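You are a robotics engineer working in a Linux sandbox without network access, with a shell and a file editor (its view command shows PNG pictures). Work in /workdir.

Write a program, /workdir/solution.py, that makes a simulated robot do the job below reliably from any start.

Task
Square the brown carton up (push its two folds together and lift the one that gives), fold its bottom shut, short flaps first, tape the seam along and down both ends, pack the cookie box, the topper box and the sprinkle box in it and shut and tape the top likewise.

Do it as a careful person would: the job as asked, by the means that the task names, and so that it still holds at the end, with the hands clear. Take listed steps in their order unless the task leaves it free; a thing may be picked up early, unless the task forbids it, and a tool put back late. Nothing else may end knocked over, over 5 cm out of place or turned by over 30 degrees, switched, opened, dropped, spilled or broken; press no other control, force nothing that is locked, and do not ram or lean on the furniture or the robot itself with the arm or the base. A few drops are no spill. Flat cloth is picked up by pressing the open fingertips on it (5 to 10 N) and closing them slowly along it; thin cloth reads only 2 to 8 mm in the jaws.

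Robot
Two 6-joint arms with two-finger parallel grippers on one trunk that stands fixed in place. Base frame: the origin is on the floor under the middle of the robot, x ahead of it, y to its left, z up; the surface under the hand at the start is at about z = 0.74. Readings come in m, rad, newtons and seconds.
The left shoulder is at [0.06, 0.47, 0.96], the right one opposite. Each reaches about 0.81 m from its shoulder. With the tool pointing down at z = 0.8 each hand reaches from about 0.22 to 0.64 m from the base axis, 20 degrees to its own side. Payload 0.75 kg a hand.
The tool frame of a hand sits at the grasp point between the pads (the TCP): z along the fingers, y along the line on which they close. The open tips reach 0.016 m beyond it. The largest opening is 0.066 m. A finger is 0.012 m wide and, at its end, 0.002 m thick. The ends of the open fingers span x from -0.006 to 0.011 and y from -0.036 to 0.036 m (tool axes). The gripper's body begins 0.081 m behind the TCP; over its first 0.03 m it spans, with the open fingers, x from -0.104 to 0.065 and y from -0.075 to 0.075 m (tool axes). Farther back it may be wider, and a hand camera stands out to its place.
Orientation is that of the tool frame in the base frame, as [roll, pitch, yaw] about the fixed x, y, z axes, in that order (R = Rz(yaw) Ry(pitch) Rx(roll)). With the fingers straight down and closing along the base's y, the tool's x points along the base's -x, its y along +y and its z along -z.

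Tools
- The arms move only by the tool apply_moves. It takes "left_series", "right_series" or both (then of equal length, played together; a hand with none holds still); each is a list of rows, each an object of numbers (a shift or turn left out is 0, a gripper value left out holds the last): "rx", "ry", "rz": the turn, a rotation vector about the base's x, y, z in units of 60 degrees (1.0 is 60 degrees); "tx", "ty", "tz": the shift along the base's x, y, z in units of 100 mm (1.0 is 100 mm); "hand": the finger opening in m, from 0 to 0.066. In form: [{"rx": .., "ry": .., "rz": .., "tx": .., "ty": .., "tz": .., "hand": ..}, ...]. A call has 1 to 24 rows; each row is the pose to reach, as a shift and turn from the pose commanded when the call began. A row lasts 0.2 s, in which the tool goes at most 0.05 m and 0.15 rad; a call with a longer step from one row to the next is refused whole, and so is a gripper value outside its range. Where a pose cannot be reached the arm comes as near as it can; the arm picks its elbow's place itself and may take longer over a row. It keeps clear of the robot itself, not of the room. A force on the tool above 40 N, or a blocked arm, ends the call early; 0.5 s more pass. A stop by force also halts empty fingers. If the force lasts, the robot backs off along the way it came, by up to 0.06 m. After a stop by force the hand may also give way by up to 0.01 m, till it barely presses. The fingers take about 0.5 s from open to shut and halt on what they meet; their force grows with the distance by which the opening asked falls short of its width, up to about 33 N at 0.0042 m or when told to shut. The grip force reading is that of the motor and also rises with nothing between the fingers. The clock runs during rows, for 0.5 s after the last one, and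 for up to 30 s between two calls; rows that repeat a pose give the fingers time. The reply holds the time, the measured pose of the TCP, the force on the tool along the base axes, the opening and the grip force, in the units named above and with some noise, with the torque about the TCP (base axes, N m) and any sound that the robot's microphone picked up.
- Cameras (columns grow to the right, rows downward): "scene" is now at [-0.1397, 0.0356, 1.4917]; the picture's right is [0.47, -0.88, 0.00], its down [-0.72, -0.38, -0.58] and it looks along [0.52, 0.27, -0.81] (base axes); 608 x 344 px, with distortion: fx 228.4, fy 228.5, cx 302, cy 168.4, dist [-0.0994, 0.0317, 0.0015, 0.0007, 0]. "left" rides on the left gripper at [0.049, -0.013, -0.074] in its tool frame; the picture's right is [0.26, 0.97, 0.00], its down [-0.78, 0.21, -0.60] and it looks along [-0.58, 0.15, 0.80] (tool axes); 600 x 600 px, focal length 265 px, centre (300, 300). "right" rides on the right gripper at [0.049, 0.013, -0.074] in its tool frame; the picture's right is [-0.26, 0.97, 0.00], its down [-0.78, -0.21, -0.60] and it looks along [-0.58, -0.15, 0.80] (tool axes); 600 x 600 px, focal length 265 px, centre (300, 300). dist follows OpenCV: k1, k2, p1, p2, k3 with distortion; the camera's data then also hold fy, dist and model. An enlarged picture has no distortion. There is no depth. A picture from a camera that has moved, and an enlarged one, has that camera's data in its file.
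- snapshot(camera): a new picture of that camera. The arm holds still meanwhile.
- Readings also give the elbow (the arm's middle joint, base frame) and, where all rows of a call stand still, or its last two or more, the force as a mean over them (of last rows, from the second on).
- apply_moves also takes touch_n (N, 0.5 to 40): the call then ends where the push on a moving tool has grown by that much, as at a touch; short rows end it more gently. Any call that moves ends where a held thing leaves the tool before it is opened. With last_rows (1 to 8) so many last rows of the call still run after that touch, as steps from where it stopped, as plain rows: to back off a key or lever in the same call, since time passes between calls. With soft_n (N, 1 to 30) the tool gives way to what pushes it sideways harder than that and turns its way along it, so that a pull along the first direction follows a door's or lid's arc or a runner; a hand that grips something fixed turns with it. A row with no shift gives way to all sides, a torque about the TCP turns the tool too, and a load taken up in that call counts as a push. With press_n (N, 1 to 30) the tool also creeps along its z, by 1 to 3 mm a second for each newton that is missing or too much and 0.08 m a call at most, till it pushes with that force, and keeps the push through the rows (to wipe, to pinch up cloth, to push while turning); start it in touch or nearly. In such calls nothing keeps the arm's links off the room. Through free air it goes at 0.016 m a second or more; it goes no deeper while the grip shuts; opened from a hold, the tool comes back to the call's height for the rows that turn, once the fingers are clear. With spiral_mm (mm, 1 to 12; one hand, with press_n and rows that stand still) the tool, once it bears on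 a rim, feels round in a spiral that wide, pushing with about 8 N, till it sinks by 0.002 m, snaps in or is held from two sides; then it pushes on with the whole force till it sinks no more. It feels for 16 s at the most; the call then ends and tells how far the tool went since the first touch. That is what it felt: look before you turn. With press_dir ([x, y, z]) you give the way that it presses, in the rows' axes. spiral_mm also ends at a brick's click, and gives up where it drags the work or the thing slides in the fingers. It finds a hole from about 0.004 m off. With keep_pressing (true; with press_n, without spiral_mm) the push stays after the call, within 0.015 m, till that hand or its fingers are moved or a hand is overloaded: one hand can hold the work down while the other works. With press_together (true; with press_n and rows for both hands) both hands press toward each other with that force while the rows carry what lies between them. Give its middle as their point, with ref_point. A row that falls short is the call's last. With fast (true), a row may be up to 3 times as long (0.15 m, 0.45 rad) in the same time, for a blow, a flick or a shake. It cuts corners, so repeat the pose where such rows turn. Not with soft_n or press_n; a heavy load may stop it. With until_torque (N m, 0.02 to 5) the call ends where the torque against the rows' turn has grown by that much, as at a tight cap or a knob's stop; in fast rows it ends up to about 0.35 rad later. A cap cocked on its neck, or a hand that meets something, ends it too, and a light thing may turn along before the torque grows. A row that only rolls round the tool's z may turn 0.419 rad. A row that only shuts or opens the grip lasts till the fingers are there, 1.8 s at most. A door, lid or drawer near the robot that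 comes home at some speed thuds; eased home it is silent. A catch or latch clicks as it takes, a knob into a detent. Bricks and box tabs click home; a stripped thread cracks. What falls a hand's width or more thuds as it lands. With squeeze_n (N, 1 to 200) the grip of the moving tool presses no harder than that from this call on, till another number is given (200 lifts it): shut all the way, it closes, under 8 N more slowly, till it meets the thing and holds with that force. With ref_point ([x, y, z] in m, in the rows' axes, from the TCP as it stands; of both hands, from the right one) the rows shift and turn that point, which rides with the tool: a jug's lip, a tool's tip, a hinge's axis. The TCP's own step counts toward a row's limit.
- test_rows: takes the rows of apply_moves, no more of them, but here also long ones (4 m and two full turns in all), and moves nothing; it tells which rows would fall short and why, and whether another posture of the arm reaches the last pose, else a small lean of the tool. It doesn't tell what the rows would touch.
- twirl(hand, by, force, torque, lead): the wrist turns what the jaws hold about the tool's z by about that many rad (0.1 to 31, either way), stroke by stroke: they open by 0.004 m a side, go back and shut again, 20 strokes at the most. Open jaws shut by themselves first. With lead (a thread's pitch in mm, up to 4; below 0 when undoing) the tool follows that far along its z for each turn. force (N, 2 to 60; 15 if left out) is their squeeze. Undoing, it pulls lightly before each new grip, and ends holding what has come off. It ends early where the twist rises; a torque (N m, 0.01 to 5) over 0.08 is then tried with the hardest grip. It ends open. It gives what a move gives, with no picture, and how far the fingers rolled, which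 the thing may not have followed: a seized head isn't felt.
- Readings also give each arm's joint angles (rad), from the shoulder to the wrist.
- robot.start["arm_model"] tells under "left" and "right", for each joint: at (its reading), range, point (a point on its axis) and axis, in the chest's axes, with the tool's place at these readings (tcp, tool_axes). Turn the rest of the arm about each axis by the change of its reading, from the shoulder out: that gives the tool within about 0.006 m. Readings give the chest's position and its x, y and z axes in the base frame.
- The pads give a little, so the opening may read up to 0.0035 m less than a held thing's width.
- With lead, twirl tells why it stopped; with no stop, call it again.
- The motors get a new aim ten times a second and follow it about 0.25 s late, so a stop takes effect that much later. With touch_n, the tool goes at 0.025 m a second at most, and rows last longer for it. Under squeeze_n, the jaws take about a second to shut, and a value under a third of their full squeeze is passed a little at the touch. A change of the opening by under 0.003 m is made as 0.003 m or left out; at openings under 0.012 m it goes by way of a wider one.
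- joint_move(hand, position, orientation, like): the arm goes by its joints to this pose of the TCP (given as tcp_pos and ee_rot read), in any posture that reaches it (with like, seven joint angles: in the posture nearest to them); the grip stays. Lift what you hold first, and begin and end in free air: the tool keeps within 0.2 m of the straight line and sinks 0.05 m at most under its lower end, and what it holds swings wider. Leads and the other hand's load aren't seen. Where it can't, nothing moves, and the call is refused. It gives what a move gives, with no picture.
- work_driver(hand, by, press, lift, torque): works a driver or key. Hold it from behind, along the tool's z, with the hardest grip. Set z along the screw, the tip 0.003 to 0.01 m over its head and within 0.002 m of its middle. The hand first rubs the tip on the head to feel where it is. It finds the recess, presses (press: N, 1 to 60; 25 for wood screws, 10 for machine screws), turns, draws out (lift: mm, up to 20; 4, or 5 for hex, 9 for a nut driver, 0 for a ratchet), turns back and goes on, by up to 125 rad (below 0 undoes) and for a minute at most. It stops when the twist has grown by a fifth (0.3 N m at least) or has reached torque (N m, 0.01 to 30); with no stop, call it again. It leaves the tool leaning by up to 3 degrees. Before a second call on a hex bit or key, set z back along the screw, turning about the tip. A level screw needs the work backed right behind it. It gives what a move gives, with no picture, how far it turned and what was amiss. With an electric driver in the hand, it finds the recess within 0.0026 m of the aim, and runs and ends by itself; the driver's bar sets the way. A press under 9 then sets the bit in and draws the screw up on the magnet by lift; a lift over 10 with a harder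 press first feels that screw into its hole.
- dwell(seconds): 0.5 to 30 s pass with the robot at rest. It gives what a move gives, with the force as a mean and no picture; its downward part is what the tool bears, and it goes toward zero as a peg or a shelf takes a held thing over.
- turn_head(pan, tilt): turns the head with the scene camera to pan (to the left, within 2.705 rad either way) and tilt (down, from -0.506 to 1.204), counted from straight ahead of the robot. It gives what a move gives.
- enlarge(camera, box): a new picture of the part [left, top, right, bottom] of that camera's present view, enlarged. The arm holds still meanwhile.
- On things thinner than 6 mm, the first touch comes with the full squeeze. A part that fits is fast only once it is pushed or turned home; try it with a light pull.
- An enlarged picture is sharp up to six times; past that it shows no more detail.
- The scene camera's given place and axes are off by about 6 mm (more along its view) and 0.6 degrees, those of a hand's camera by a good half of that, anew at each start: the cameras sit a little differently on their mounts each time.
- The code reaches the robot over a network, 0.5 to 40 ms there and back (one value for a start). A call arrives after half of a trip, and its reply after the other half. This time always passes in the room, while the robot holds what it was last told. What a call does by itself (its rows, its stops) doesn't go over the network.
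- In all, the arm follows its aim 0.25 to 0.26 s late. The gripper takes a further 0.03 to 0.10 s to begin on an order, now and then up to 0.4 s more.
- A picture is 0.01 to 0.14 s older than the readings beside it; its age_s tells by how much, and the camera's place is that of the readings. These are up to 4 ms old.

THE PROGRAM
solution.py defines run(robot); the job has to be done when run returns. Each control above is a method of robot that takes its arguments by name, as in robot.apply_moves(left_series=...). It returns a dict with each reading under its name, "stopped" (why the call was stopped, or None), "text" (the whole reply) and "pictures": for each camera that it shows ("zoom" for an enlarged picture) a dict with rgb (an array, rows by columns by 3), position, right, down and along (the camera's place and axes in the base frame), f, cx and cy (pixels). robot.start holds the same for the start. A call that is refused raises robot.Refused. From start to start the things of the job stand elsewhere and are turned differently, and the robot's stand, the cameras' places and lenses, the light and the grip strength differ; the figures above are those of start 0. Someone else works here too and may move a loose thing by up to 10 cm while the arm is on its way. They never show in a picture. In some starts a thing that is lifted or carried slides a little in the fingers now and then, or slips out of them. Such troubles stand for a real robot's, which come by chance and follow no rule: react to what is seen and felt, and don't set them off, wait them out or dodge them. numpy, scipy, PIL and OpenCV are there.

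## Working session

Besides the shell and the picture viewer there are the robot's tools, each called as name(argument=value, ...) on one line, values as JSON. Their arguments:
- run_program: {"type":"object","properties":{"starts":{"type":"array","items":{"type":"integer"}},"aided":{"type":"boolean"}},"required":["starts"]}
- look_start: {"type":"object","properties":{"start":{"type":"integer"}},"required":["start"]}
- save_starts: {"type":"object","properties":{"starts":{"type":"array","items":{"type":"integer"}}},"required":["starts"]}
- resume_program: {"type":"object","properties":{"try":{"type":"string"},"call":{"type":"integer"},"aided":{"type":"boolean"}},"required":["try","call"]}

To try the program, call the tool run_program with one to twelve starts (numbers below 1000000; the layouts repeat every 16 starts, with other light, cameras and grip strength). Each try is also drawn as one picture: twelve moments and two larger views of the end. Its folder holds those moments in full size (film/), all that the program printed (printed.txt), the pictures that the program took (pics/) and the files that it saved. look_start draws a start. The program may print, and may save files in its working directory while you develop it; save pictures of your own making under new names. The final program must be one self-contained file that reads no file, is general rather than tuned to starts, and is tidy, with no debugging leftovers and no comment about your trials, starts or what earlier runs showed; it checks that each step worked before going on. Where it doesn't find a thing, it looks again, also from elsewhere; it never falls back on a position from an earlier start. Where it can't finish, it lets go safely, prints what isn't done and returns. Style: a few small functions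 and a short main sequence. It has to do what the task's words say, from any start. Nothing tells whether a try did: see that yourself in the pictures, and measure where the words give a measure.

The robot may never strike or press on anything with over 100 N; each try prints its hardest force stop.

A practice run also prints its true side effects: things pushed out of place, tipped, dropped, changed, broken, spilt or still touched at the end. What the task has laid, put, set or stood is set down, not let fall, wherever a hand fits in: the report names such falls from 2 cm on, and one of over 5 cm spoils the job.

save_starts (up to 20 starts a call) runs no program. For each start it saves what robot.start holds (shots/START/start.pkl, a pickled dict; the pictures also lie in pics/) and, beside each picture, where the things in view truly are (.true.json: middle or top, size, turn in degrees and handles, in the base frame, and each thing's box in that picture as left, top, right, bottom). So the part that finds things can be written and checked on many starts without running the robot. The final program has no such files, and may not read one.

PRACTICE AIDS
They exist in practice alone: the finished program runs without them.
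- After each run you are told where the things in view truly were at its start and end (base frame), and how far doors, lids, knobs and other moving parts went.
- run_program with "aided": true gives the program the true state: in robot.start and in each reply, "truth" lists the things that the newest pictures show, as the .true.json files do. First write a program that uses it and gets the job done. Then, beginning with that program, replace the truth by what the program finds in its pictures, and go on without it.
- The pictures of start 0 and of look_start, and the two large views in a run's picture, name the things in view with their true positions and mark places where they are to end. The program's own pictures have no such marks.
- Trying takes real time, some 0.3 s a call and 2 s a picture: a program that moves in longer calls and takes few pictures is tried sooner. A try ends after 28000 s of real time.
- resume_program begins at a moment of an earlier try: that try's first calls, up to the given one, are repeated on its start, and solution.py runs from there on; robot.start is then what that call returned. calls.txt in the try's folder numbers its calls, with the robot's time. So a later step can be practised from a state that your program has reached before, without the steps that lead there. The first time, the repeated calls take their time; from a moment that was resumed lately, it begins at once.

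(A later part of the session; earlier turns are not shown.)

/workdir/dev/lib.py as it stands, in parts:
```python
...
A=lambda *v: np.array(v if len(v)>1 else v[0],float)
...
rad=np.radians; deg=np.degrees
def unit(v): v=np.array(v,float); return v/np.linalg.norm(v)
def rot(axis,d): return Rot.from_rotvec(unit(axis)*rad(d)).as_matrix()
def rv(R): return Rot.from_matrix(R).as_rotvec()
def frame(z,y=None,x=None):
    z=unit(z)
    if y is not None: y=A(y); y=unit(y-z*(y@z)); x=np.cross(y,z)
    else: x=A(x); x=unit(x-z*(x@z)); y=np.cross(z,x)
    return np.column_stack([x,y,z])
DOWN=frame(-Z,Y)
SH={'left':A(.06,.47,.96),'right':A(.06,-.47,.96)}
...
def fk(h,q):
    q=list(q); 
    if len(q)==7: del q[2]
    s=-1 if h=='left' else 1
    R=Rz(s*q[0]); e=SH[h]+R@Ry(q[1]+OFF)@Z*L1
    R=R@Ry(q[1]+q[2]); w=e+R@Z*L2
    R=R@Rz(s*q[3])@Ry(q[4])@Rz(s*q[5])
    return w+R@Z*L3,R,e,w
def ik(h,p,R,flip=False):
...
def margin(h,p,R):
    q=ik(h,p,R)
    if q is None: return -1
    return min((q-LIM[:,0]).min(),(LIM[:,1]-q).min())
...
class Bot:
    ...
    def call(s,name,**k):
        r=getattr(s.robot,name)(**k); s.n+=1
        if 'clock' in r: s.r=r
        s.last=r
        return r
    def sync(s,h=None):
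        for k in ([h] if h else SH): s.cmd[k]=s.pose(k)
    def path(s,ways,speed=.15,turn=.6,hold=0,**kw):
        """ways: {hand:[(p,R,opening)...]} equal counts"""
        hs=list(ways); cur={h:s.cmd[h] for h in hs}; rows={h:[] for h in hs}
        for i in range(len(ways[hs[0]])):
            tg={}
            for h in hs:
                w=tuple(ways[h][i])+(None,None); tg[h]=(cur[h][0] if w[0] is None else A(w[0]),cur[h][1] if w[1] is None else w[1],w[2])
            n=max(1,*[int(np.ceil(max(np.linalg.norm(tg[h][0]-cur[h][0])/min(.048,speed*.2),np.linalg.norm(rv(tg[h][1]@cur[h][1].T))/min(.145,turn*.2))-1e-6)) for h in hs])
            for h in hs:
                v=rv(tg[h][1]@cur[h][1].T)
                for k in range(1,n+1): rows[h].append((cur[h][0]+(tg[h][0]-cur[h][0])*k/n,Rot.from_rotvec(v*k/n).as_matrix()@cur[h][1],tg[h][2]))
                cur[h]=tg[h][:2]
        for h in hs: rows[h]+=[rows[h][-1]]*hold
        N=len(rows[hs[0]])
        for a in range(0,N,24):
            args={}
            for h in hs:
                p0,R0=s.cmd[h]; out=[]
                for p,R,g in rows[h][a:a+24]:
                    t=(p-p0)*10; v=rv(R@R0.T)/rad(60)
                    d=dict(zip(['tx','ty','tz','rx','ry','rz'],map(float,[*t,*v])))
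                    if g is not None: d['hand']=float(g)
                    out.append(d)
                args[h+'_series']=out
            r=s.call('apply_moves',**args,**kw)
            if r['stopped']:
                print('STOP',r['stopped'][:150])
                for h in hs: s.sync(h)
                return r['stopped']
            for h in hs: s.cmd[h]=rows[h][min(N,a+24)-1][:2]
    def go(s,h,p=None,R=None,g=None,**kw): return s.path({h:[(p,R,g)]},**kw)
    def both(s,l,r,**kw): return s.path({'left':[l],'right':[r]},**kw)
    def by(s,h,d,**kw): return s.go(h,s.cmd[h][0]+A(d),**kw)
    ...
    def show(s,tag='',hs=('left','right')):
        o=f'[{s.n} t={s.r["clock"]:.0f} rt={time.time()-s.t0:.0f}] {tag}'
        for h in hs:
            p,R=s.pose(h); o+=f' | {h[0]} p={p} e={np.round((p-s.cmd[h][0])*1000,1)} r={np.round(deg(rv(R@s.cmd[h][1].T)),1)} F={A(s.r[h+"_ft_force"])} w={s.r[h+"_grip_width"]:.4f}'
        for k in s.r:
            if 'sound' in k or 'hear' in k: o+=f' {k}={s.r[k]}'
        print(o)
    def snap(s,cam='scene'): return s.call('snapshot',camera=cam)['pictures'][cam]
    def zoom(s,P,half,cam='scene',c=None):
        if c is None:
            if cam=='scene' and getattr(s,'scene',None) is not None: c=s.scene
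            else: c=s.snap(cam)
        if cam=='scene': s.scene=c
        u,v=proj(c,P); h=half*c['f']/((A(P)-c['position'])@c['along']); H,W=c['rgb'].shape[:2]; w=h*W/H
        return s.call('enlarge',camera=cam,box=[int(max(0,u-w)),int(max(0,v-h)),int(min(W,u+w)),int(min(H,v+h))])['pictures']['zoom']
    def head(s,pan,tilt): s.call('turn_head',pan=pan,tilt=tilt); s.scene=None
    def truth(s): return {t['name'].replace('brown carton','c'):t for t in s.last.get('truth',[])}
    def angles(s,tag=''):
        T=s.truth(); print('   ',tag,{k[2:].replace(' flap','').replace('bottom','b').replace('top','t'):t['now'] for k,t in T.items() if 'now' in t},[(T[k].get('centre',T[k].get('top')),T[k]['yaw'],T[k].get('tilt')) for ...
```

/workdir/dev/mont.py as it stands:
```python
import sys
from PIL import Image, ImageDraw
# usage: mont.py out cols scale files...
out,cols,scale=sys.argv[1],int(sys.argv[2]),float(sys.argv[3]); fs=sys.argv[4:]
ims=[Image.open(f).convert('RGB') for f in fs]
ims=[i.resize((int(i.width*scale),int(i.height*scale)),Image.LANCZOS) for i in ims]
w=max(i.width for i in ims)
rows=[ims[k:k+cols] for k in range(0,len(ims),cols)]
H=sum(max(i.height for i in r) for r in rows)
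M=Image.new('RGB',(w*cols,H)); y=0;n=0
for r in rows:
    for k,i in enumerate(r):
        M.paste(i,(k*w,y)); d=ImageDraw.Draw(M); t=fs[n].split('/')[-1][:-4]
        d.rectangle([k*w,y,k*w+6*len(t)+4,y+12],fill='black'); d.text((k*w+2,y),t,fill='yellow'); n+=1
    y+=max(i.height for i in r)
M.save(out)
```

```bash
cd /workdir; python3 -c "import matplotlib; print(matplotlib.__version__)"; python3 -c "import cv2,scipy; print(cv2.__version__,scipy.__version__)"
python3 - <<'E'
import re
s=open('dev/lib.py').read()
s=s.replace("""        s.last=r
""","""        s.last=r
        odd={k:v for k,v in r.items() if k not in s.robot.start and k not in('truth','pictures') and 'allow a turn' not in k}
        if odd and name not in('enlarge','snapshot'): print('   !!',s.n,str(odd)[:300])
""")
s=s.replace("""        N=len(rows[hs[0]])
""","""        N=len(rows[hs[0]])
        for h in hs:
            m=min(margin(h,p,R) for p,R,g in rows[h])
            if m<0.01: print('   ?? margin',h,round(m,3))
""")
s+='''
TIP=A(0,0,.016)
def tip(p,R,t=TIP): return (A(p)-R@t,R)
'''
open('dev/lib.py','w').write(s)
E
cat > solution.py <<'E'
import sys; sys.path.insert(0,'/workdir/dev')
from lib import *
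def run(robot):
    b=Bot(robot); b.head(0.1,.95)
    C=A(.423,.07,.8)
    def look(tag): b.show(tag); b.zoom(C,.17); b.angles()
    RL=frame((0,-np.sin(rad(35)),-np.cos(rad(35))),X); RR=frame((0,np.sin(rad(25)),-np.cos(rad(25))),-X)
    x=.423
    b.both(tip((x,.275,.85),RL)+(.05,),tip((x,-.14,.85),RR)+(.05,),speed=.22)
    b.both(tip((x,.275,.76),RL),tip((x,-.14,.76),RR)); look('above')
    b.both(tip((x,.275,.738),RL),tip((x,-.14,.738),RR)); look('down')
    b.both(tip((x,.255,.738),RL),tip((x,-.118,.740),RR),speed=.05); look('in')
    for a in (8,16,30,50,70,90):
        t=rad(a); b.go('right',*tip((x,.03-.15*np.cos(t)+.004,.742+.15*np.sin(t)-.008*min(1,a/30)),RR),speed=.06); look(f'arc{a}')
    b.go('right',*tip((x,-.03,.90),RR),speed=.05); look('back')
    b.go('right',*tip((x,-.13,.92),RR),speed=.05); look('back')
    b.call('dwell',seconds=3); look('later')
E
```

```text
4.12.0 1.16.1Traceback (most recent call last):
  File "<string>", line 1, in <module>
    import matplotlib; print(matplotlib.__version__)
    ^^^^^^^^^^^^^^^^^
ModuleNotFoundError: No module named 'matplotlib'
```

run_program(starts=[11], aided=true)

```text
start 11: the program ran to its end; ended at 23 s after 27 calls; force stops 0; side effects: none; picture: runs/006_start11/film.png
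truly, at the start (base frame, m): cookie box middle [0.619, 0.215, 0.759], turned -132.0 degrees; brown carton inside top [0.381, 0.14, 0.818], turned -90.0 degrees; topper box middle [0.625, 0.426, 0.757], turned 88.0 degrees; sprinkle box middle [0.505, -0.179, 0.758], turned 169.0 degrees; brown carton back bottom flap middle [0.337, -0.01, 0.751], turned to 0.0 degrees (shut 90.0, open 0.0); brown carton back wall middle [0.423, -0.01, 0.751], turned to 178.0 degrees (shut 90.0, open 0.0); brown carton front bottom flap middle [0.337, 0.14, 0.742], turned to 0.0 degrees (shut 90.0, open 0.0); brown carton left bottom flap middle [0.341, 0.175, 0.748], turned to 0.0 degrees (shut 90.0, open 0.0); brown carton back top flap middle [0.509, -0.01, 0.751], turned to 0.0 degrees (shut 90.0, open 0.0); brown carton left wall middle [0.423, 0.175, 0.748], turned to 2.0 degrees (shut 90.0, open 0.0); brown carton front top flap middle [0.509, 0.14, 0.742], turned to 0.0 degrees (shut 90.0, open 0.0); brown carton left top flap middle [0.505, 0.175, 0.748], turned to 0.0 degrees (shut 90.0, open 0.0); red tape gun middle [0.452, -0.321, 0.769], turned 10.0 degrees
truly, at the end (base frame, m): brown carton middle [0.423, 0.14, 0.742], turned -90.0 degrees; cookie box middle [0.619, 0.215, 0.759], turned -132.0 degrees; brown carton inside top [0.381, 0.14, 0.818], turned -90.0 degrees; topper box middle [0.625, 0.426, 0.757], turned 88.0 degrees; sprinkle box middle [0.511, -0.177, 0.758], turned 166.0 degrees; brown carton left wall middle [0.423, 0.175, 0.748], turned to 2.0 degrees (shut 90.0, open 0.0); brown carton left bottom flap middle [0.341, 0.175, 0.748], turned to 0.0 degrees (shut 90.0, open 0.0); brown carton left top flap middle [0.505, 0.175, 0.748], turned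 to 0.0 degrees (shut 90.0, open 0.0); brown carton front bottom flap middle [0.337, 0.14, 0.742], turned to 0.0 degrees (shut 90.0, open 0.0); brown carton front top flap middle [0.509, 0.14, 0.742], turned to 0.0 degrees (shut 90.0, open 0.0); brown carton right wall middle [0.423, -0.045, 0.744], turned to 2.0 degrees (shut 90.0, open 0.0); brown carton back wall middle [0.423, -0.01, 0.751], turned to 178.0 degrees (shut 90.0, open 0.0); brown carton right bottom flap middle [0.341, -0.045, 0.744], turned to -0.0 degrees (shut 90.0, open 0.0); brown carton right top flap middle [0.505, -0.045, 0.744], turned to -0.0 degrees (shut 90.0, open 0.0); brown carton back bottom flap middle [0.337, -0.01, 0.751], turned to 0.0 degrees (shut 90.0, open 0.0); brown carton back top flap middle [0.509, -0.01, 0.751], turned to 0.0 degrees (shut 90.0, open 0.0)
truly, parts that move: brown carton back bottom flap turns from 90 (shut) to 0 (open) degrees: 0 at the start, 0 to 0 on the way, 0 at the end; brown carton back wall turns from 90 (shut) to 0 (open) degrees: 178 at the start, 178 to 178 on the way, 178 at the end; brown carton front bottom flap turns from 90 (shut) to 0 (open) degrees: 0 at the start, 0 to 0 on the way, 0 at the end; brown carton left bottom flap turns from 90 (shut) to 0 (open) degrees: 0 at the start, 0 to 0 on the way, 0 at the end; brown carton back top flap turns from 90 (shut) to 0 (open) degrees: 0 at the start, 0 to 0 on the way, 0 at the end; brown carton left wall turns from 90 (shut) to 0 (open) degrees: 2 at the start, 2 to 2 on the way, 2 at the end; brown carton front top flap turns from 90 (shut) to 0 (open) degrees: 0 at the start, 0 to 0 on the way, 0 at the end; brown carton left top flap turns from 90 (shut) to 0 (open) degrees: 0 at the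 start, 0 to 0 on the way, 0 at the end
ack wall': 178.0, 'left b': 0.0, 'right b': -0.0, 'left t': 0.0, 'back b': 0.0, 'back t': 0.0, 'front b': 0.0, 'front t': 0.0} [([0.423, 0.14, 0.742], -90.0, 0), ([0.381, 0.14, 0.818], -90.0, None)]
[18 t=14 rt=26] arc70 | l p=[0.421  0.2848 0.7592] e=[-2.  20.6  8.1] r=[-1.   2.   0.9] F=[-14.9  20.6  26.5] w=0.0522 | r p=[ 0.4214 -0.0289  0.8906] e=[-1.6 -4.8  1.1] r=[-0.4  2.2  0.6] F=[-5.4 -5.2  0.1] w=0.0499
     {'left wall': 2.0, 'left b': 0.0, 'left t': 0.0, 'back wall': 178.0, 'back t': 0.0, 'back b': 0.0, 'right b': -0.0, 'front b': 0.0, 'front t': 0.0} [([0.423, 0.14, 0.742], -90.0, 0), ([0.381, 0.14, 0.818], -90.0, None)]
[20 t=15 rt=30] arc90 | l p=[0.421  0.2846 0.7593] e=[-2.  20.4  8.2] r=[-1.   2.   0.7] F=[-14.1  20.   26.7] w=0.0522 | r p=[0.4226 0.0233 0.8985] e=[-0.4 -3.9 -0. ] r=[-0.6  2.2  0.6] F=[-5.8 -7.3  0.9] w=0.0499
     {'left wall': 2.0, 'left b': 0.0, 'left t': 0.0, 'back wall': 178.0, 'front b': 0.0, 'back t': 0.0, 'front t': 0.0, 'back b': 0.0, 'right b': -0.0} [([0.423, 0.14, 0.742], -90.0, 0), ([0.381, 0.14, 0.818], -90.0, None)]
[22 t=17 rt=34] back | l p=[0.4211 0.2845 0.7593] e=[-1.9 20.3  8.2] r=[-1.   2.   0.7] F=[-13.6  20.1  26.4] w=0.0522 | r p=[ 0.4211 -0.0345  0.9042] e=[ -1.9   2.3 -10.3] r=[-1.2  2.9  0.6] F=[6.2 6.5 0.1] w=0.0499
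     {'left wall': 2.0, 'left b': 0.0, 'left t': 0.0, 'back wall': 178.0, 'front b': 0.0, 'front t': 0.0, 'back b': 0.0, 'back t': 0.0, 'right b': -0.0} [([0.423, 0.14, 0.742], -90.0, 0), ([0.381, 0.14, 0.818], -90.0, None)]
[24 t=20 rt=40] back | l p=[0.4212 0.2843 0.7594] e=[-1.8 20.1  8.3] r=[-0.9  2.   0.7] F=[-14.1  19.9  27.4] w=0.0522 | r p=[ 0.4222 -0.1331  0.9294] e=[-0.8  3.7 -5.1] r=[-0.7  2.8  0.7] F=[5.7 2.9 0.2] w=0.0499
     {'left wall': 2.0, 'left b': 0.0, 'left t': 0.0, 'front b': 0.0, 'front t': 0.0, 'back wall': 178.0, 'right b': -0.0, 'back b': 0.0, 'back t': 0.0} [([0.423, 0.14, 0.742], -90.0, 0), ([0.381, 0.14, 0.818], -90.0, None)]
   !! 26 {'left_mean force': [-14.08, 19.56, 26.08], 'right_mean force': [4.71, 3.69, -0.65]}
[26 t=23 rt=46] later | l p=[0.4213 0.284  0.7594] e=[-1.7 19.8  8.3] r=[-1.   1.9  0.7] F=[-14.   19.4  27.4] w=0.0522 | r p=[ 0.4218 -0.1336  0.9298] e=[-1.2  3.2 -4.7] r=[-0.7  2.8  0.6] F=[ 5.1  2.3 -0.4] w=0.0499
     {'left wall': 2.0, 'left b': 0.0, 'left t': 0.0, 'front b': 0.0, 'front t': 0.0, 'back wall': 178.0, 'right b': -0.0, 'back b': 0.0, 'back t': 0.0} [([0.423, 0.14, 0.742], -90.0, 0), ([0.381, 0.14, 0.818], -90.0, None)]
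```

```bash
cd /workdir; grep '^\[' runs/006_start11/printed.txt | head -5 | cut -c1-260; python3 dev/mont.py v/a.png 3 1 $(ls runs/006_start11/pics/*zoom.png | head -6)
```

```text
[3 t=6 rt=10] above | l p=[0.4217 0.284  0.778 ] e=[-1.3 -0.2  4.9] r=[-0.5  1.3 -0.2] F=[ 0.3 -0.1  1.9] w=0.0499 | r p=[ 0.4209 -0.146   0.7834] e=[-2.1  0.8  8.9] r=[0.4 2.  0.9] F=[ 0.4 -0.2  0. ] w=0.0499
[6 t=6 rt=12] down | l p=[0.4198 0.2847 0.7596] e=[-3.2  0.5  8.5] r=[-1.   1.6 -0.1] F=[-8.3  5.4 16.9] w=0.0508 | r p=[ 0.4202 -0.1463  0.7611] e=[-2.8  0.5  8.6] r=[0.4 2.1 0.7] F=[-1.4 -0.2  4.3] w=0.0499
[8 t=7 rt=14] in | l p=[0.4208 0.285  0.7592] e=[-2.2 20.8  8.1] r=[-1.   2.1  0.9] F=[-15.4  18.7  24.7] w=0.0520 | r p=[ 0.4272 -0.1378  0.7602] e=[  4.2 -13.    5.7] r=[-0.1  2.4 -0.5] F=[-4.5 -7.8  7. ] w=0.0499
[10 t=8 rt=16] arc8 | l p=[0.4209 0.285  0.7592] e=[-2.1 20.8  8.1] r=[-1.   2.1  1. ] F=[-15.2  21.2  28.3] w=0.0522 | r p=[ 0.4162 -0.1282  0.767 ] e=[-6.8 -6.9 -8.2] r=[-0.8  3.3  0.5] F=[ 2.1 -0.5 -3.6] w=0.0499
[12 t=9 rt=18] arc16 | l p=[0.4209 0.2849 0.7592] e=[-2.1 20.7  8.1] r=[-1.   2.1  0.9] F=[-15.7  20.5  28.3] w=0.0522 | r p=[ 0.4163 -0.1238  0.7841] e=[-6.7 -6.8 -9.5] r=[-1.   3.4  0.5] F=[-0.6  0.3 -3.2] w=0.0499
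```

View /workdir/v/a.png

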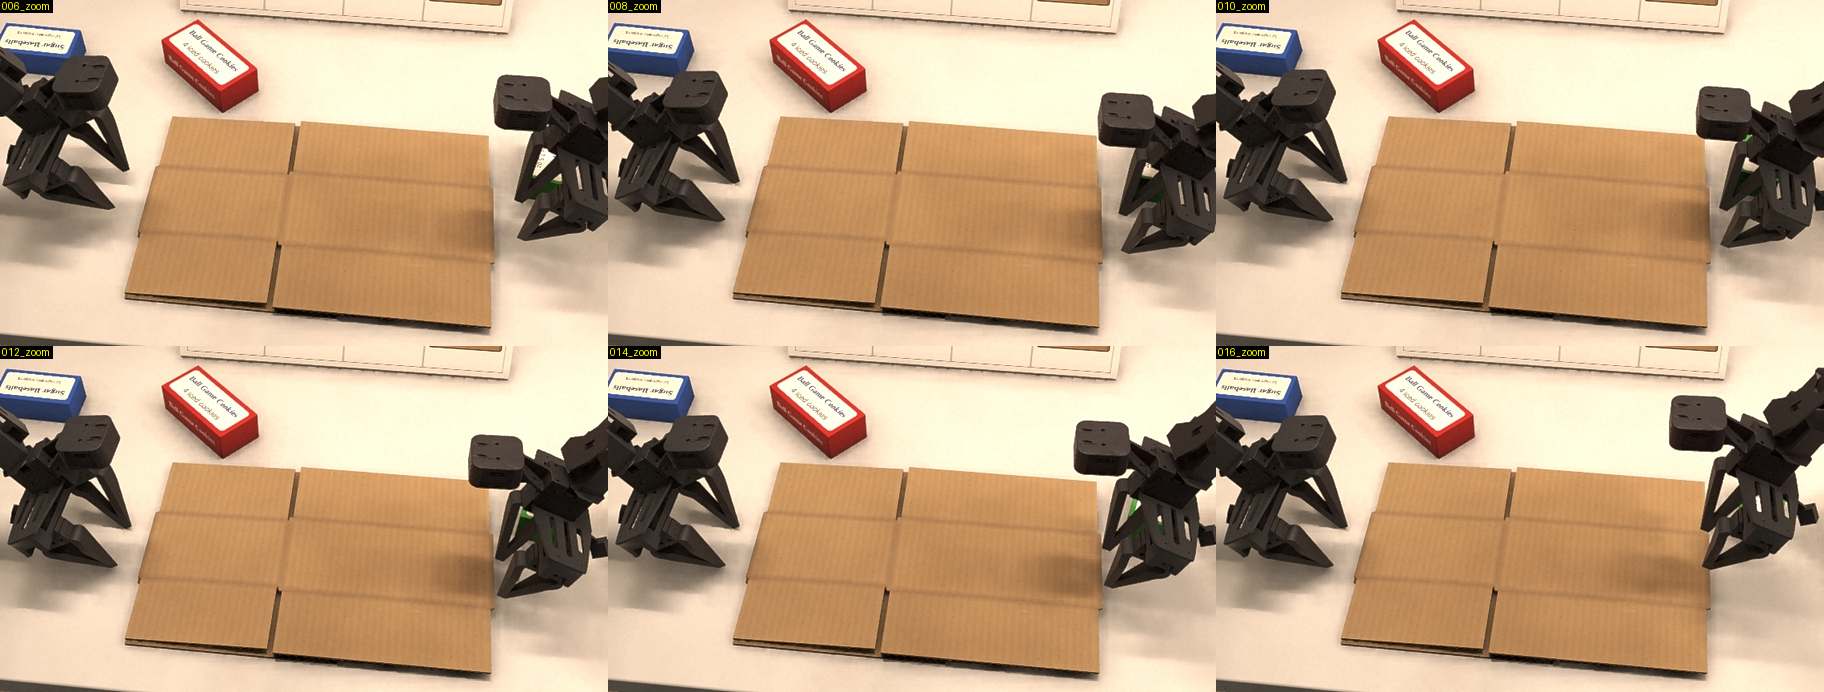

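```bash
cd /workdir; python3 - <<'E'
s=open('dev/lib.py').read()
s+='''
def camtool(h):
    s=1 if h=='right' else -1
    return A(.049,s*.013,-.074)
'''
open('dev/lib.py','w').write(s)
E
cat > solution.py <<'E'
import sys; sys.path.insert(0,'/workdir/dev')
from lib import *
def run(robot):
    b=Bot(robot); print('T0',time.strftime('%H:%M:%S')); b.head(0.1,.95)
    rng=np.random.default_rng(1); log=[]; pics=[]
    T=b.truth()
    def rec(): log.append(dict(cmd=dict(b.cmd),r={k:v for k,v in b.r.items() if k not in('pictures','truth','text')}))
    rec()
    b.both((A(.33,.33,1.0),DOWN),(A(.3,-.3,1.0),DOWN),speed=.24); rec()
    pics.append(('scene',b.zoom(A(.42,.07,.75),.17),len(log)-1))
    for h,sg in(('left',1),('right',-1)):
        o='left' if h=='right' else 'right'
        home=b.cmd[h]
        for k in range(9):
            while True:
                R=rot(Z,rng.uniform(-80,80))@DOWN; R=rot(np.r_[rng.normal(size=2),0],rng.uniform(0,45))@R
                al=R@unit([-.58,-.15*sg*-1,.8]); up=R@unit([-.3,0,.95])
                p=A(.42,.07,.75)-up*rng.uniform(.25,.32)-R@camtool(h)
                if p[2]<.89 or p[0]<.24 or p[0]>.56 or p[1]*sg<-.1: continue
                v=rv(R@b.cmd[h][1].T)
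                if min(margin(h,b.cmd[h][0]+(p-b.cmd[h][0])*t,Rot.from_rotvec(v*t).as_matrix()@b.cmd[h][1]) for t in np.linspace(0,1,12))>.08 and ik(h,p,R)[4]>.4: break
            b.go(h,p,R,speed=.24,turn=.7); rec()
            pics.append((h,b.snap(h),len(log)-1))
            if k%3==0: pics.append(('scene',b.zoom(p,.06),len(log)-1))
            b.by(h,rng.normal(size=3)*.012); rec()
        b.go(h,*home,speed=.24,turn=.7); rec()
    pickle.dump(dict(log=log,pics=pics,truth=T),open('data.pkl','wb'))
    print('T1',time.strftime('%H:%M:%S'))
E
```

```text
(no output)
```

run_program(starts=[11,27,8])

```text
start 11: the program ran to its end; ended at 59 s after 66 calls; force stops 0; side effects: none; picture: runs/007_start11/film.png
truly, at the start (base frame, m): cookie box middle [0.619, 0.215, 0.759], turned -132.0 degrees; brown carton inside top [0.381, 0.14, 0.818], turned -90.0 degrees; topper box middle [0.625, 0.426, 0.757], turned 88.0 degrees; sprinkle box middle [0.505, -0.179, 0.758], turned 169.0 degrees; brown carton back bottom flap middle [0.337, -0.01, 0.751], turned to 0.0 degrees (shut 90.0, open 0.0); brown carton back wall middle [0.423, -0.01, 0.751], turned to 178.0 degrees (shut 90.0, open 0.0); brown carton front bottom flap middle [0.337, 0.14, 0.742], turned to 0.0 degrees (shut 90.0, open 0.0); brown carton left bottom flap middle [0.341, 0.175, 0.748], turned to 0.0 degrees (shut 90.0, open 0.0); brown carton back top flap middle [0.509, -0.01, 0.751], turned to 0.0 degrees (shut 90.0, open 0.0); brown carton left wall middle [0.423, 0.175, 0.748], turned to 2.0 degrees (shut 90.0, open 0.0); brown carton front top flap middle [0.509, 0.14, 0.742], turned to 0.0 degrees (shut 90.0, open 0.0); brown carton left top flap middle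 [0.505, 0.175, 0.748], turned to 0.0 degrees (shut 90.0, open 0.0); red tape gun middle [0.452, -0.321, 0.769], turned 10.0 degrees
truly, at the end (base frame, m): brown carton middle [0.423, 0.14, 0.742], turned -90.0 degrees; cookie box middle [0.619, 0.215, 0.759], turned -132.0 degrees; brown carton inside top [0.381, 0.14, 0.818], turned -90.0 degrees; topper box middle [0.625, 0.426, 0.757], turned 88.0 degrees; sprinkle box middle [0.505, -0.179, 0.758], turned 169.0 degrees; red tape gun middle [0.452, -0.321, 0.769], turned 10.0 degrees; brown carton left bottom flap middle [0.341, 0.175, 0.748], turned to 0.0 degrees (shut 90.0, open 0.0); brown carton left wall middle [0.423, 0.175, 0.748], turned to 2.0 degrees (shut 90.0, open 0.0); brown carton front bottom flap middle [0.337, 0.14, 0.742], turned to 0.0 degrees (shut 90.0, open 0.0); small dropper bottle middle [0.358, -0.529, 0.773], turned -115.0 degrees; brown carton left top flap middle [0.505, 0.175, 0.748], turned to 0.0 degrees (shut 90.0, open 0.0); brown carton right bottom flap middle [0.341, -0.045, 0.744], turned to -0.0 degrees (shut 90.0, open 0.0); brown carton front top flap middle [0.509, 0.14, 0.742], turned to 0.0 degrees (shut 90.0, open 0.0); small dropper bottle middle [0.398, -0.571, 0.773], turned -90.0 degrees; brown carton right wall middle [0.423, -0.045, 0.744], turned to 2.0 degrees (shut 90.0, open 0.0); brown carton back bottom flap middle [0.337, -0.01, 0.751], turned to 0.0 degrees (shut 90.0, open 0.0)
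truly, parts that move: brown carton back bottom flap turns from 90 (shut) to 0 (open) degrees: 0 at the start, 0 to 0 on the way, 0 at the end; brown carton back wall turns from 90 (shut) to 0 (open) degrees: 178 at the start, 178 to 178 on the way, 178 at the end; brown carton front bottom flap turns from 90 (shut) to 0 (open) degrees: 0 at the start, 0 to 0 on the way, 0 at the end; brown carton left bottom flap turns from 90 (shut) to 0 (open) degrees: 0 at the start, 0 to 0 on the way, 0 at the end; brown carton back top flap turns from 90 (shut) to 0 (open) degrees: 0 at the start, 0 to 0 on the way, 0 at the end; brown carton left wall turns from 90 (shut) to 0 (open) degrees: 2 at the start, 2 to 2 on the way, 2 at the end; brown carton front top flap turns from 90 (shut) to 0 (open) degrees: 0 at the start, 0 to 0 on the way, 0 at the end; brown carton left top flap turns from 90 (shut) to 0 (open) degrees: 0 at the start, 0 to 0 on the way, 0 at the end
T0 08:14:58
T1 08:17:19

start 27: the program ran to its end; ended at 59 s after 66 calls; force stops 0; side effects: none; picture: runs/007_start27/film.png
truly, at the start (base frame, m): cookie box middle [0.619, 0.215, 0.759], turned -132.0 degrees; brown carton inside top [0.381, 0.14, 0.818], turned -90.0 degrees; topper box middle [0.625, 0.426, 0.757], turned 88.0 degrees; sprinkle box middle [0.505, -0.179, 0.758], turned 169.0 degrees; brown carton back bottom flap middle [0.337, -0.01, 0.751], turned to 0.0 degrees (shut 90.0, open 0.0); brown carton back wall middle [0.423, -0.01, 0.751], turned to 178.0 degrees (shut 90.0, open 0.0); brown carton back top flap middle [0.509, -0.01, 0.751], turned to 0.0 degrees (shut 90.0, open 0.0); brown carton left bottom flap middle [0.341, 0.175, 0.748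], turned to 0.0 degrees (shut 90.0, open 0.0); brown carton left wall middle [0.423, 0.175, 0.748], turned to 2.0 degrees (shut 90.0, open 0.0); brown carton front bottom flap middle [0.337, 0.14, 0.742], turned to 0.0 degrees (shut 90.0, open 0.0); brown carton left top flap middle [0.505, 0.175, 0.748], turned to 0.0 degrees (shut 90.0, open 0.0); brown carton front top flap middle [0.509, 0.14, 0.742], turned to 0.0 degrees (shut 90.0, open 0.0); red tape gun middle [0.452, -0.321, 0.769], turned 10.0 degrees
truly, at the end (base frame, m): brown carton middle [0.423, 0.14, 0.742], turned -90.0 degrees; cookie box middle [0.619, 0.215, 0.759], turned -132.0 degrees; brown carton inside top [0.381, 0.14, 0.818], turned -90.0 degrees; topper box middle [0.625, 0.426, 0.757], turned 88.0 degrees; sprinkle box middle [0.505, -0.179, 0.758], turned 169.0 degrees; brown carton left bottom flap middle [0.341, 0.175, 0.748], turned to 0.0 degrees (shut 90.0, open 0.0); red tape gun middle [0.452, -0.321, 0.769], turned 10.0 degrees; brown carton left wall middle [0.423, 0.175, 0.748], turned to 2.0 degrees (shut 90.0, open 0.0); brown carton front bottom flap middle [0.337, 0.14, 0.742], turned to 0.0 degrees (shut 90.0, open 0.0); small dropper bottle middle [0.358, -0.529, 0.773], turned -115.0 degrees; brown carton left top flap middle [0.505, 0.175, 0.748], turned to 0.0 degrees (shut 90.0, open 0.0); brown carton front top flap middle [0.509, 0.14, 0.742], turned to 0.0 degrees (shut 90.0, open 0.0); brown carton right bottom flap middle [0.341, -0.045, 0.744], turned to -0.0 degrees (shut 90.0, open 0.0); small dropper bottle middle [0.398, -0.571, 0.773], turned -90.0 degrees; brown carton right wall middle [0.423, -0.045, 0.744], turned to 2.0 degrees (shut 90.0,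 open 0.0); brown carton back bottom flap middle [0.337, -0.01, 0.751], turned to 0.0 degrees (shut 90.0, open 0.0)
truly, parts that move: brown carton back bottom flap turns from 90 (shut) to 0 (open) degrees: 0 at the start, 0 to 0 on the way, 0 at the end; brown carton back wall turns from 90 (shut) to 0 (open) degrees: 178 at the start, 178 to 178 on the way, 178 at the end; brown carton back top flap turns from 90 (shut) to 0 (open) degrees: 0 at the start, 0 to 0 on the way, 0 at the end; brown carton left bottom flap turns from 90 (shut) to 0 (open) degrees: 0 at the start, 0 to 0 on the way, 0 at the end; brown carton left wall turns from 90 (shut) to 0 (open) degrees: 2 at the start, 2 to 2 on the way, 2 at the end; brown carton front bottom flap turns from 90 (shut) to 0 (open) degrees: 0 at the start, 0 to 0 on the way, 0 at the end; brown carton left top flap turns from 90 (shut) to 0 (open) degrees: 0 at the start, 0 to 0 on the way, 0 at the end; brown carton front top flap turns from 90 (shut) to 0 (open) degrees: 0 at the start, 0 to 0 on the way, 0 at the end
T0 08:14:57
T1 08:17:13

start 8: the program ran to its end; ended at 59 s after 66 calls; force stops 0; side effects: none; picture: runs/007_start8/film.png
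truly, at the start (base frame, m): brown carton middle [0.423, 0.14, 0.742], turned -90.0 degrees; cookie box middle [0.437, 0.342, 0.759], turned 0.0 degrees; brown carton inside top [0.381, 0.14, 0.818], turned -90.0 degrees; topper box middle [0.613, 0.227, 0.757], turned -118.0 degrees; sprinkle box middle [0.621, -0.114, 0.758], turned -77.0 degrees; brown carton back bottom flap middle [0.337, -0.01, 0.751], turned to 0.0 degrees (shut 90.0, open 0.0); brown carton back wall middle [0.423, -0.01, 0.751], turned to 178.0 degrees (shut 90.0, open 0.0); brown carton front bottom flap middle [0.337, 0.14, 0.742], turned to 0.0 degrees (shut 90.0, open 0.0); brown carton back top flap middle [0.509, -0.01, 0.751], turned to 0.0 degrees (shut 90.0, open 0.0); brown carton left bottom flap middle [0.34, 0.175, 0.748], turned to 0.0 degrees (shut 90.0, open 0.0); brown carton left wall middle [0.423, 0.175, 0.748], turned to 2.0 degrees (shut 90.0, open 0.0); brown carton left top flap middle [0.505, 0.175, 0.748], turned to 0.0 degrees (shut 90.0, open 0.0); brown carton front top flap middle [0.509, 0.14, 0.742], turned to 0.0 degrees (shut 90.0, open 0.0); red tape gun middle [0.452, -0.321, 0.769], turned 10.0 degrees
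truly, at the end (base frame, m): brown carton middle [0.423, 0.14, 0.742], turned -90.0 degrees; cookie box middle [0.437, 0.342, 0.759], turned 0.0 degrees; brown carton inside top [0.381, 0.14, 0.818], turned -90.0 degrees; topper box middle [0.613, 0.227, 0.757], turned -118.0 degrees; sprinkle box middle [0.621, -0.114, 0.758], turned -77.0 degrees; red tape gun middle [0.452, -0.321, 0.769], turned 10.0 degrees; brown carton left bottom flap middle [0.34, 0.175, 0.748], turned to 0.0 degrees (shut 90.0, open 0.0); brown carton left wall middle [0.423, 0.175, 0.748], turned to 2.0 degrees (shut 90.0, open 0.0); brown carton front bottom flap middle [0.337, 0.14, 0.742], turned to 0.0 degrees (shut 90.0, open 0.0); small dropper bottle middle [0.358, -0.529, 0.773], turned -115.0 degrees; brown carton left top flap middle [0.505, 0.175, 0.748], turned to 0.0 degrees (shut 90.0, open 0.0); brown carton right bottom flap middle [0.341, -0.045, 0.744], turned to -0.0 degrees (shut 90.0, open 0.0); brown carton front top flap middle [0.509, 0.14, 0.742], turned to 0.0 degrees (shut 90.0, open 0.0); small dropper bottle middle [0.398, -0.571, 0.773], turned -90.0 degrees; brown carton right wall middle [0.423, -0.045, 0.744], turned to 2.0 degrees (shut 90.0, open 0.0); brown carton back bottom flap middle [0.337, -0.01, 0.751], turned to 0.0 degrees (shut 90.0, open 0.0)
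truly, parts that move: brown carton back bottom flap turns from 90 (shut) to 0 (open) degrees: 0 at the start, 0 to 0 on the way, 0 at the end; brown carton back wall turns from 90 (shut) to 0 (open) degrees: 178 at the start, 178 to 178 on the way, 178 at the end; brown carton front bottom flap turns from 90 (shut) to 0 (open) degrees: 0 at the start, 0 to 0 on the way, 0 at the end; brown carton back top flap turns from 90 (shut) to 0 (open) degrees: 0 at the start, 0 to 0 on the way, 0 at the end; brown carton left bottom flap turns from 90 (shut) to 0 (open) degrees: 0 at the start, 0 to 0 on the way, 0 at the end; brown carton left wall turns from 90 (shut) to 0 (open) degrees: 2 at the start, 2 to 2 on the way, 2 at the end; brown carton left top flap turns from 90 (shut) to 0 (open) degrees: 0 at the start, 0 to 0 on the way, 0 at the end; brown carton front top flap turns from 90 (shut) to 0 (open) degrees: 0 at the start, 0 to 0 on the way, 0 at the end
T0 08:14:58
T1 08:17:19
```

```bash
cd /workdir; cat > dev/id1.py <<'E'
import sys; sys.path.insert(0,'dev')
from lib import *
def jac(h,q):
    J=np.zeros((6,6)); p,R,_,_=fk(h,q)
    for i in range(6):
        d=np.zeros(6); d[i]=1e-5; p2,R2,_,_=fk(h,q+d); J[:3,i]=(p2-p)/1e-5; J[3:,i]=rv(R2@R.T)/1e-5
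    return J
if __name__=='__main__':
  for s in (11,27,8):
    D=pickle.load(open(f'runs/007_start{s}/data.pkl','rb'))
    for h in SH:
        E=[];T=[];M=[];prev=None
        for L in D['log']:
            q=np.delete(L['r'][h+'_joint angles'],2); qc=ik(h,*L['cmd'][h])
            if prev is not None and np.abs(qc-prev).max()>1e-6:
                E.append(qc-q); M.append(qc-prev); T.append(jac(h,q).T@np.r_[L['r'][h+'_ft_force'],L['r'][h+'_wrist_torque']])
            prev=qc
        E,T,M=map(np.array,(E,T,M))
        if s==11:
            for e,t,m in zip(E,T,M): print(h[0],np.round(m*1e3).astype(int),np.round(e*1e3).astype(int),np.round(t,2))
        print(s,h)
        for j in range(6):
            c=np.polyfit(E[:,j],T[:,j],1); k=np.abs(M[:,j])>.05
            c2=np.linalg.lstsq(np.c_[np.sign(M[k,j]),np.ones(k.sum())],E[k,j],rcond=None)[0]
            print('   j',j,'K',c.round(2),'res',np.std(np.polyval(c,E[:,j])-T[:,j]).round(3),'fric,bias mrad',(c2*1e3).round(1),'res',(np.std(E[k,j]-c2[0]*np.sign(M[k,j])-c2[1])*1e3).round(1))
E
python3 dev/id1.py
```

```text
l [-189 -114  312    0 -216 -185] [-4 -8  6 -2 -4 -9] [ 0.27 -0.07 -1.45  0.19 -0.88  0.07]
l [  75  845 -832  417  119 -211] [  0   8 -22   0   9 -13] [ 0.47  0.48  1.58 -0.13  1.16  0.05]
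l [-11  -3  36   0 -26 -23] [ -6   0   3  -2  -1 -11] [ 0.28 -0.41 -0.28  0.16 -0.    0.06]
l [ 285  -26 -181 -312   75 1382] [ -4  -2 -10   9  -1   2] [-0.07  0.48  1.8  -0.08  1.44 -0.06]
l [ 17 -18  32   0 -15  16] [  2 -22   4  11  -7   1] [-0.   -0.53 -1.62  0.02 -1.23 -0.08]
l [ -534  -100   518   675  -180 -1515] [  2  13 -20   2  13 -13] [ 0.65 -0.38  0.53  0.    0.6   0.06]
l [  10   94 -153   -7   36   49] [  7  11 -32  -9  13   4] [ 0.24 -0.14  1.16 -0.29  0.95 -0.07]
l [  787  -295   312 -1292  -353   -34] [  7 -17   3 -29  -1  29] [ 0.67  0.23 -1.54 -0.09 -1.2  -0.06]
l [ 25 -13  16  -2   9  25] [  9 -14   1 -25   2  28] [ 0.15  0.47 -1.17 -0.14 -1.02 -0.03]
l [-616  486 -961 1032  752 1112] [ -3   4 -11  18   0   2] [ 0.41  0.58  1.62 -0.25  1.55 -0.04]
l [ -5 -72 153  -7 -68 -44] [ -9 -25   4   9   1 -12] [-0.94  0.14 -1.64  0.08 -1.84  0.03]
l [ -204  -276   621   138  -358 -1746] [  2 -21   0  -5  -3  -6] [-0.72 -0.27 -1.73  0.28 -1.16  0.05]
l [-32   1  12  -6   8 -32] [  3 -20   2 -11   0  -4] [-0.2   0.57 -1.04  0.31 -1.15  0.09]
l [ 750  -27 -205 -780  -93 2515] [ -8   4 -16  16  -4  -4] [-0.7   0.26  1.75 -0.13  1.27 -0.07]
l [ 51   3 -41  -5  45  46] [ -8  -1  -6  20 -11  -6] [-0.    0.79  2.17  0.21  1.36  0.  ]
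l [-293  -68  139  337 -115 -384] [ -5 -31  17  30 -11 -28] [ 0.16 -0.16 -1.77  0.16 -1.28  0.05]
l [-21  19 -26   3  11 -20] [-11 -12  -3  21  -7 -26] [0.72 0.64 1.33 0.19 0.73 0.03]
l [ 440  117   24 -710  103 -914] [ 4  9 -9 -9 12 -2] [ 0.15 -0.67 -0.34  0.01  0.09  0.03]
l [ 31 -21  64  -2 -23  48] [  7 -12 -10  -4  12  13] [ 0.43  0.03 -1.33 -0.19 -1.   -0.07]
l [-754 -645  474  519   75 -270] [ 3 -1  4  3 -5  2] [-0.06 -0.08 -1.27 -0.06 -0.81  0.04]
11 left
   j 0 K [17.57  0.11] res 0.434 fric,bias mrad [-0.3 -1.1] res 4.6
   j 1 K [-1.04  0.09] res 0.418 fric,bias mrad [10.4 -2.5] res 11.3
   j 2 K [-87.34  -0.58] res 1.027 fric,bias mrad [ 9.4 -8.9] res 9.7
   j 3 K [2.29 0.01] res 0.17 fric,bias mrad [5.6 2.4] res 14.6
   j 4 K [22.38 -0.13] res 1.103 fric,bias mrad [2.1 0.9] res 6.5
   j 5 K [-2.43 -0.  ] res 0.045 fric,bias mrad [ 4.9 -5. ] res 7.8
r [-497 -794  912    1 -140 -489] [  0   2  24 -10 -19  -2] [-0.21 -0.03 -1.25 -0.15 -0.84  0.02]
r [ 644  697 -627 -403 -353 1037] [  0  17 -31   5  10  -1] [-0.44  0.85  1.8   0.1   1.01 -0.03]
r [  19 -118  169  -19  -39   44] [  1 -15   3  11   1  -2] [-0.07  0.22 -1.49 -0.22 -1.04 -0.03]
r [-503  242 -467  864  295 -471] [ -4  17 -31  20  20 -17] [ 0.11  0.23  1.5  -0.27  1.21 -0.02]
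r [-28 -51  82   9 -16 -40] [ -9 -11 -10  16  13 -23] [-0.19 -0.19 -1.82  0.24 -1.46  0.06]
r [ -19  -67  260  185 -274   16] [-13 -13   2  24   2 -20] [-0.46  0.52 -1.63  0.13 -1.4  -0.04]
r [   7  127 -177  -21   37   42] [ -6  18 -28  13  13 -14] [ 1.08  0.35  1.8  -0.15  1.33 -0.05]
r [  583   114  -140 -1183   114  1246] [ -6  10 -16  10  -6   1] [-0.76  0.31  1.37  0.05  1.1  -0.07]
r [ -1 -25  68 -12 -37  26] [ -7 -20  12  20 -24  -3] [ 0.75 -0.61 -1.7  -0.16 -1.24 -0.03]
r [ 120 -236  458 -333 -256  356] [ -4 -19   5   9 -17  -1] [ 0.23  0.6  -1.07 -0.22 -0.88 -0.03]
r [-12  31  40 -57 -50  72] [-10  10   3   7 -21   5] [ 0.14 -1.06 -0.78 -0.17 -0.09  0.01]
r [ -344   276  -803   743   554 -3051] [  3  -5  16 -32 -27  10] [0.18 1.27 2.28 0.34 1.7  0.06]
r [ 23 -26  55  -6 -23  30] [ 13 -33  30 -32 -29  25] [ 0.46 -0.12 -2.07  0.01 -2.03 -0.06]
r [-203 -197  410  427 -369  547] [  1 -20   7 -12 -10  19] [ 0.08 -0.07 -1.97  0.06 -1.42 -0.08]
r [-27 -66  87  13 -16 -36] [  2 -20  11 -13 -14   5] [ 0.18  0.17 -1.59  0.22 -1.15  0.05]
r [  12   24 -233    3  289  233] [  7   9 -23  -8  13  10] [-0.15  0.73  1.7  -0.23  1.11 -0.05]
r [ 27  49 -58  -7   3  30] [  6  11 -20  -8   9  10] [ 0.27  0.24  1.79 -0.08  1.42 -0.04]
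r [  -3  296 -464 -114  286 -712] [  5 -14  22 -26 -24   0] [-0.05  1.4   2.32 -0.04  1.96  0.06]
r [  42  -86  204   -4 -122   32] [ 11 -38  37 -25 -29  17] [-0.33 -0.94 -2.56 -0.03 -2.18 -0.05]
r [-337 -983 1136  -85  -23  600] [ -9   0  24 -14 -17   9] [-0.17 -0.33 -1.33 -0.09 -0.72 -0.06]
11 right
   j 0 K [3.26 0.04] res 0.412 fric,bias mrad [-0.8 -2.7] res 3.6
   j 1 K [9.38 0.23] res 0.604 fric,bias mrad [11.2 -3.9] res 11.6
   j 2 K [-50.42  -0.14] res 1.385 fric,bias mrad [13.5 -0.3] res 16.1
   j 3 K [-2.87 -0.04] res 0.162 fric,bias mrad [ 0.7 -0.8] res 18.1
   j 4 K [30.43  0.06] res 1.244 fric,bias mrad [ 3.6 -8.5] res 15.5
   j 5 K [-1.01 -0.02] res 0.043 fric,bias mrad [4.2 2. ] res 8.1
27 left
   j 0 K [21.6   0.11] res 0.412 fric,bias mrad [ 2.  -2.6] res 3.9
   j 1 K [-3.46  0.05] res 0.473 fric,bias mrad [ 9.3 -3.9] res 11.7
   j 2 K [-70.09  -0.36] res 1.082 fric,bias mrad [ 7.6 -7.7] res 10.9
   j 3 K [0.01 0.01] res 0.173 fric,bias mrad [6.7 6.2] res 16.3
   j 4 K [ 3.72 -0.08] res 1.054 fric,bias mrad [4. 2.] res 6.2
   j 5 K [-1.65  0.  ] res 0.055 fric,bias mrad [ 5.2 -6.3] res 9.2
27 right
   j 0 K [11.63  0.01] res 0.5 fric,bias mrad [-1.6 -1.9] res 3.2
   j 1 K [11.42  0.18] res 0.406 fric,bias mrad [12.9 -0.1] res 8.8
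   j 2 K [-72.11  -0.52] res 1.041 fric,bias mrad [14.9 -7. ] res 10.6
   j 3 K [-0.26 -0.04] res 0.137 fric,bias mrad [ 3.3 -0.9] res 16.9
   j 4 K [40.61  0.03] res 1.196 fric,bias mrad [ 7.7 -5.4] res 11.1
   j 5 K [-1.89 -0.01] res 0.052 fric,bias mrad [5.4 4.4] res 7.5
8 left
   j 0 K [15.76  0.1 ] res 0.515 fric,bias mrad [ 2.  -1.3] res 6.2
   j 1 K [-2.01  0.11] res 0.705 fric,bias mrad [10.2 -0.3] res 12.5
   j 2 K [-68.22  -0.35] res 1.455 fric,bias mrad [10.2 -6.2] res 13.2
   j 3 K [ 1.02 -0.01] res 0.208 fric,bias mrad [5.2 6. ] res 16.9
   j 4 K [ 4.98 -0.15] res 1.255 fric,bias mrad [3. 0.] res 9.7
   j 5 K [-1.55 -0.  ] res 0.052 fric,bias mrad [ 4.6 -6.7] res 9.3
8 right
   j 0 K [2.41 0.06] res 0.489 fric,bias mrad [-3.1 -3.2] res 2.7
   j 1 K [18.3   0.38] res 0.588 fric,bias mrad [10.8 -8.6] res 8.7
   j 2 K [-77.36   0.19] res 1.387 fric,bias mrad [12.1  2.9] res 11.2
   j 3 K [-2.29 -0.04] res 0.17 fric,bias mrad [ 1.5 -1.1] res 17.9
   j 4 K [30.63  0.05] res 1.365 fric,bias mrad [ 2.6 -8.5] res 13.8
   j 5 K [-0.81 -0.01] res 0.044 fric,bias mrad [6.7 1.5] res 9.1
```

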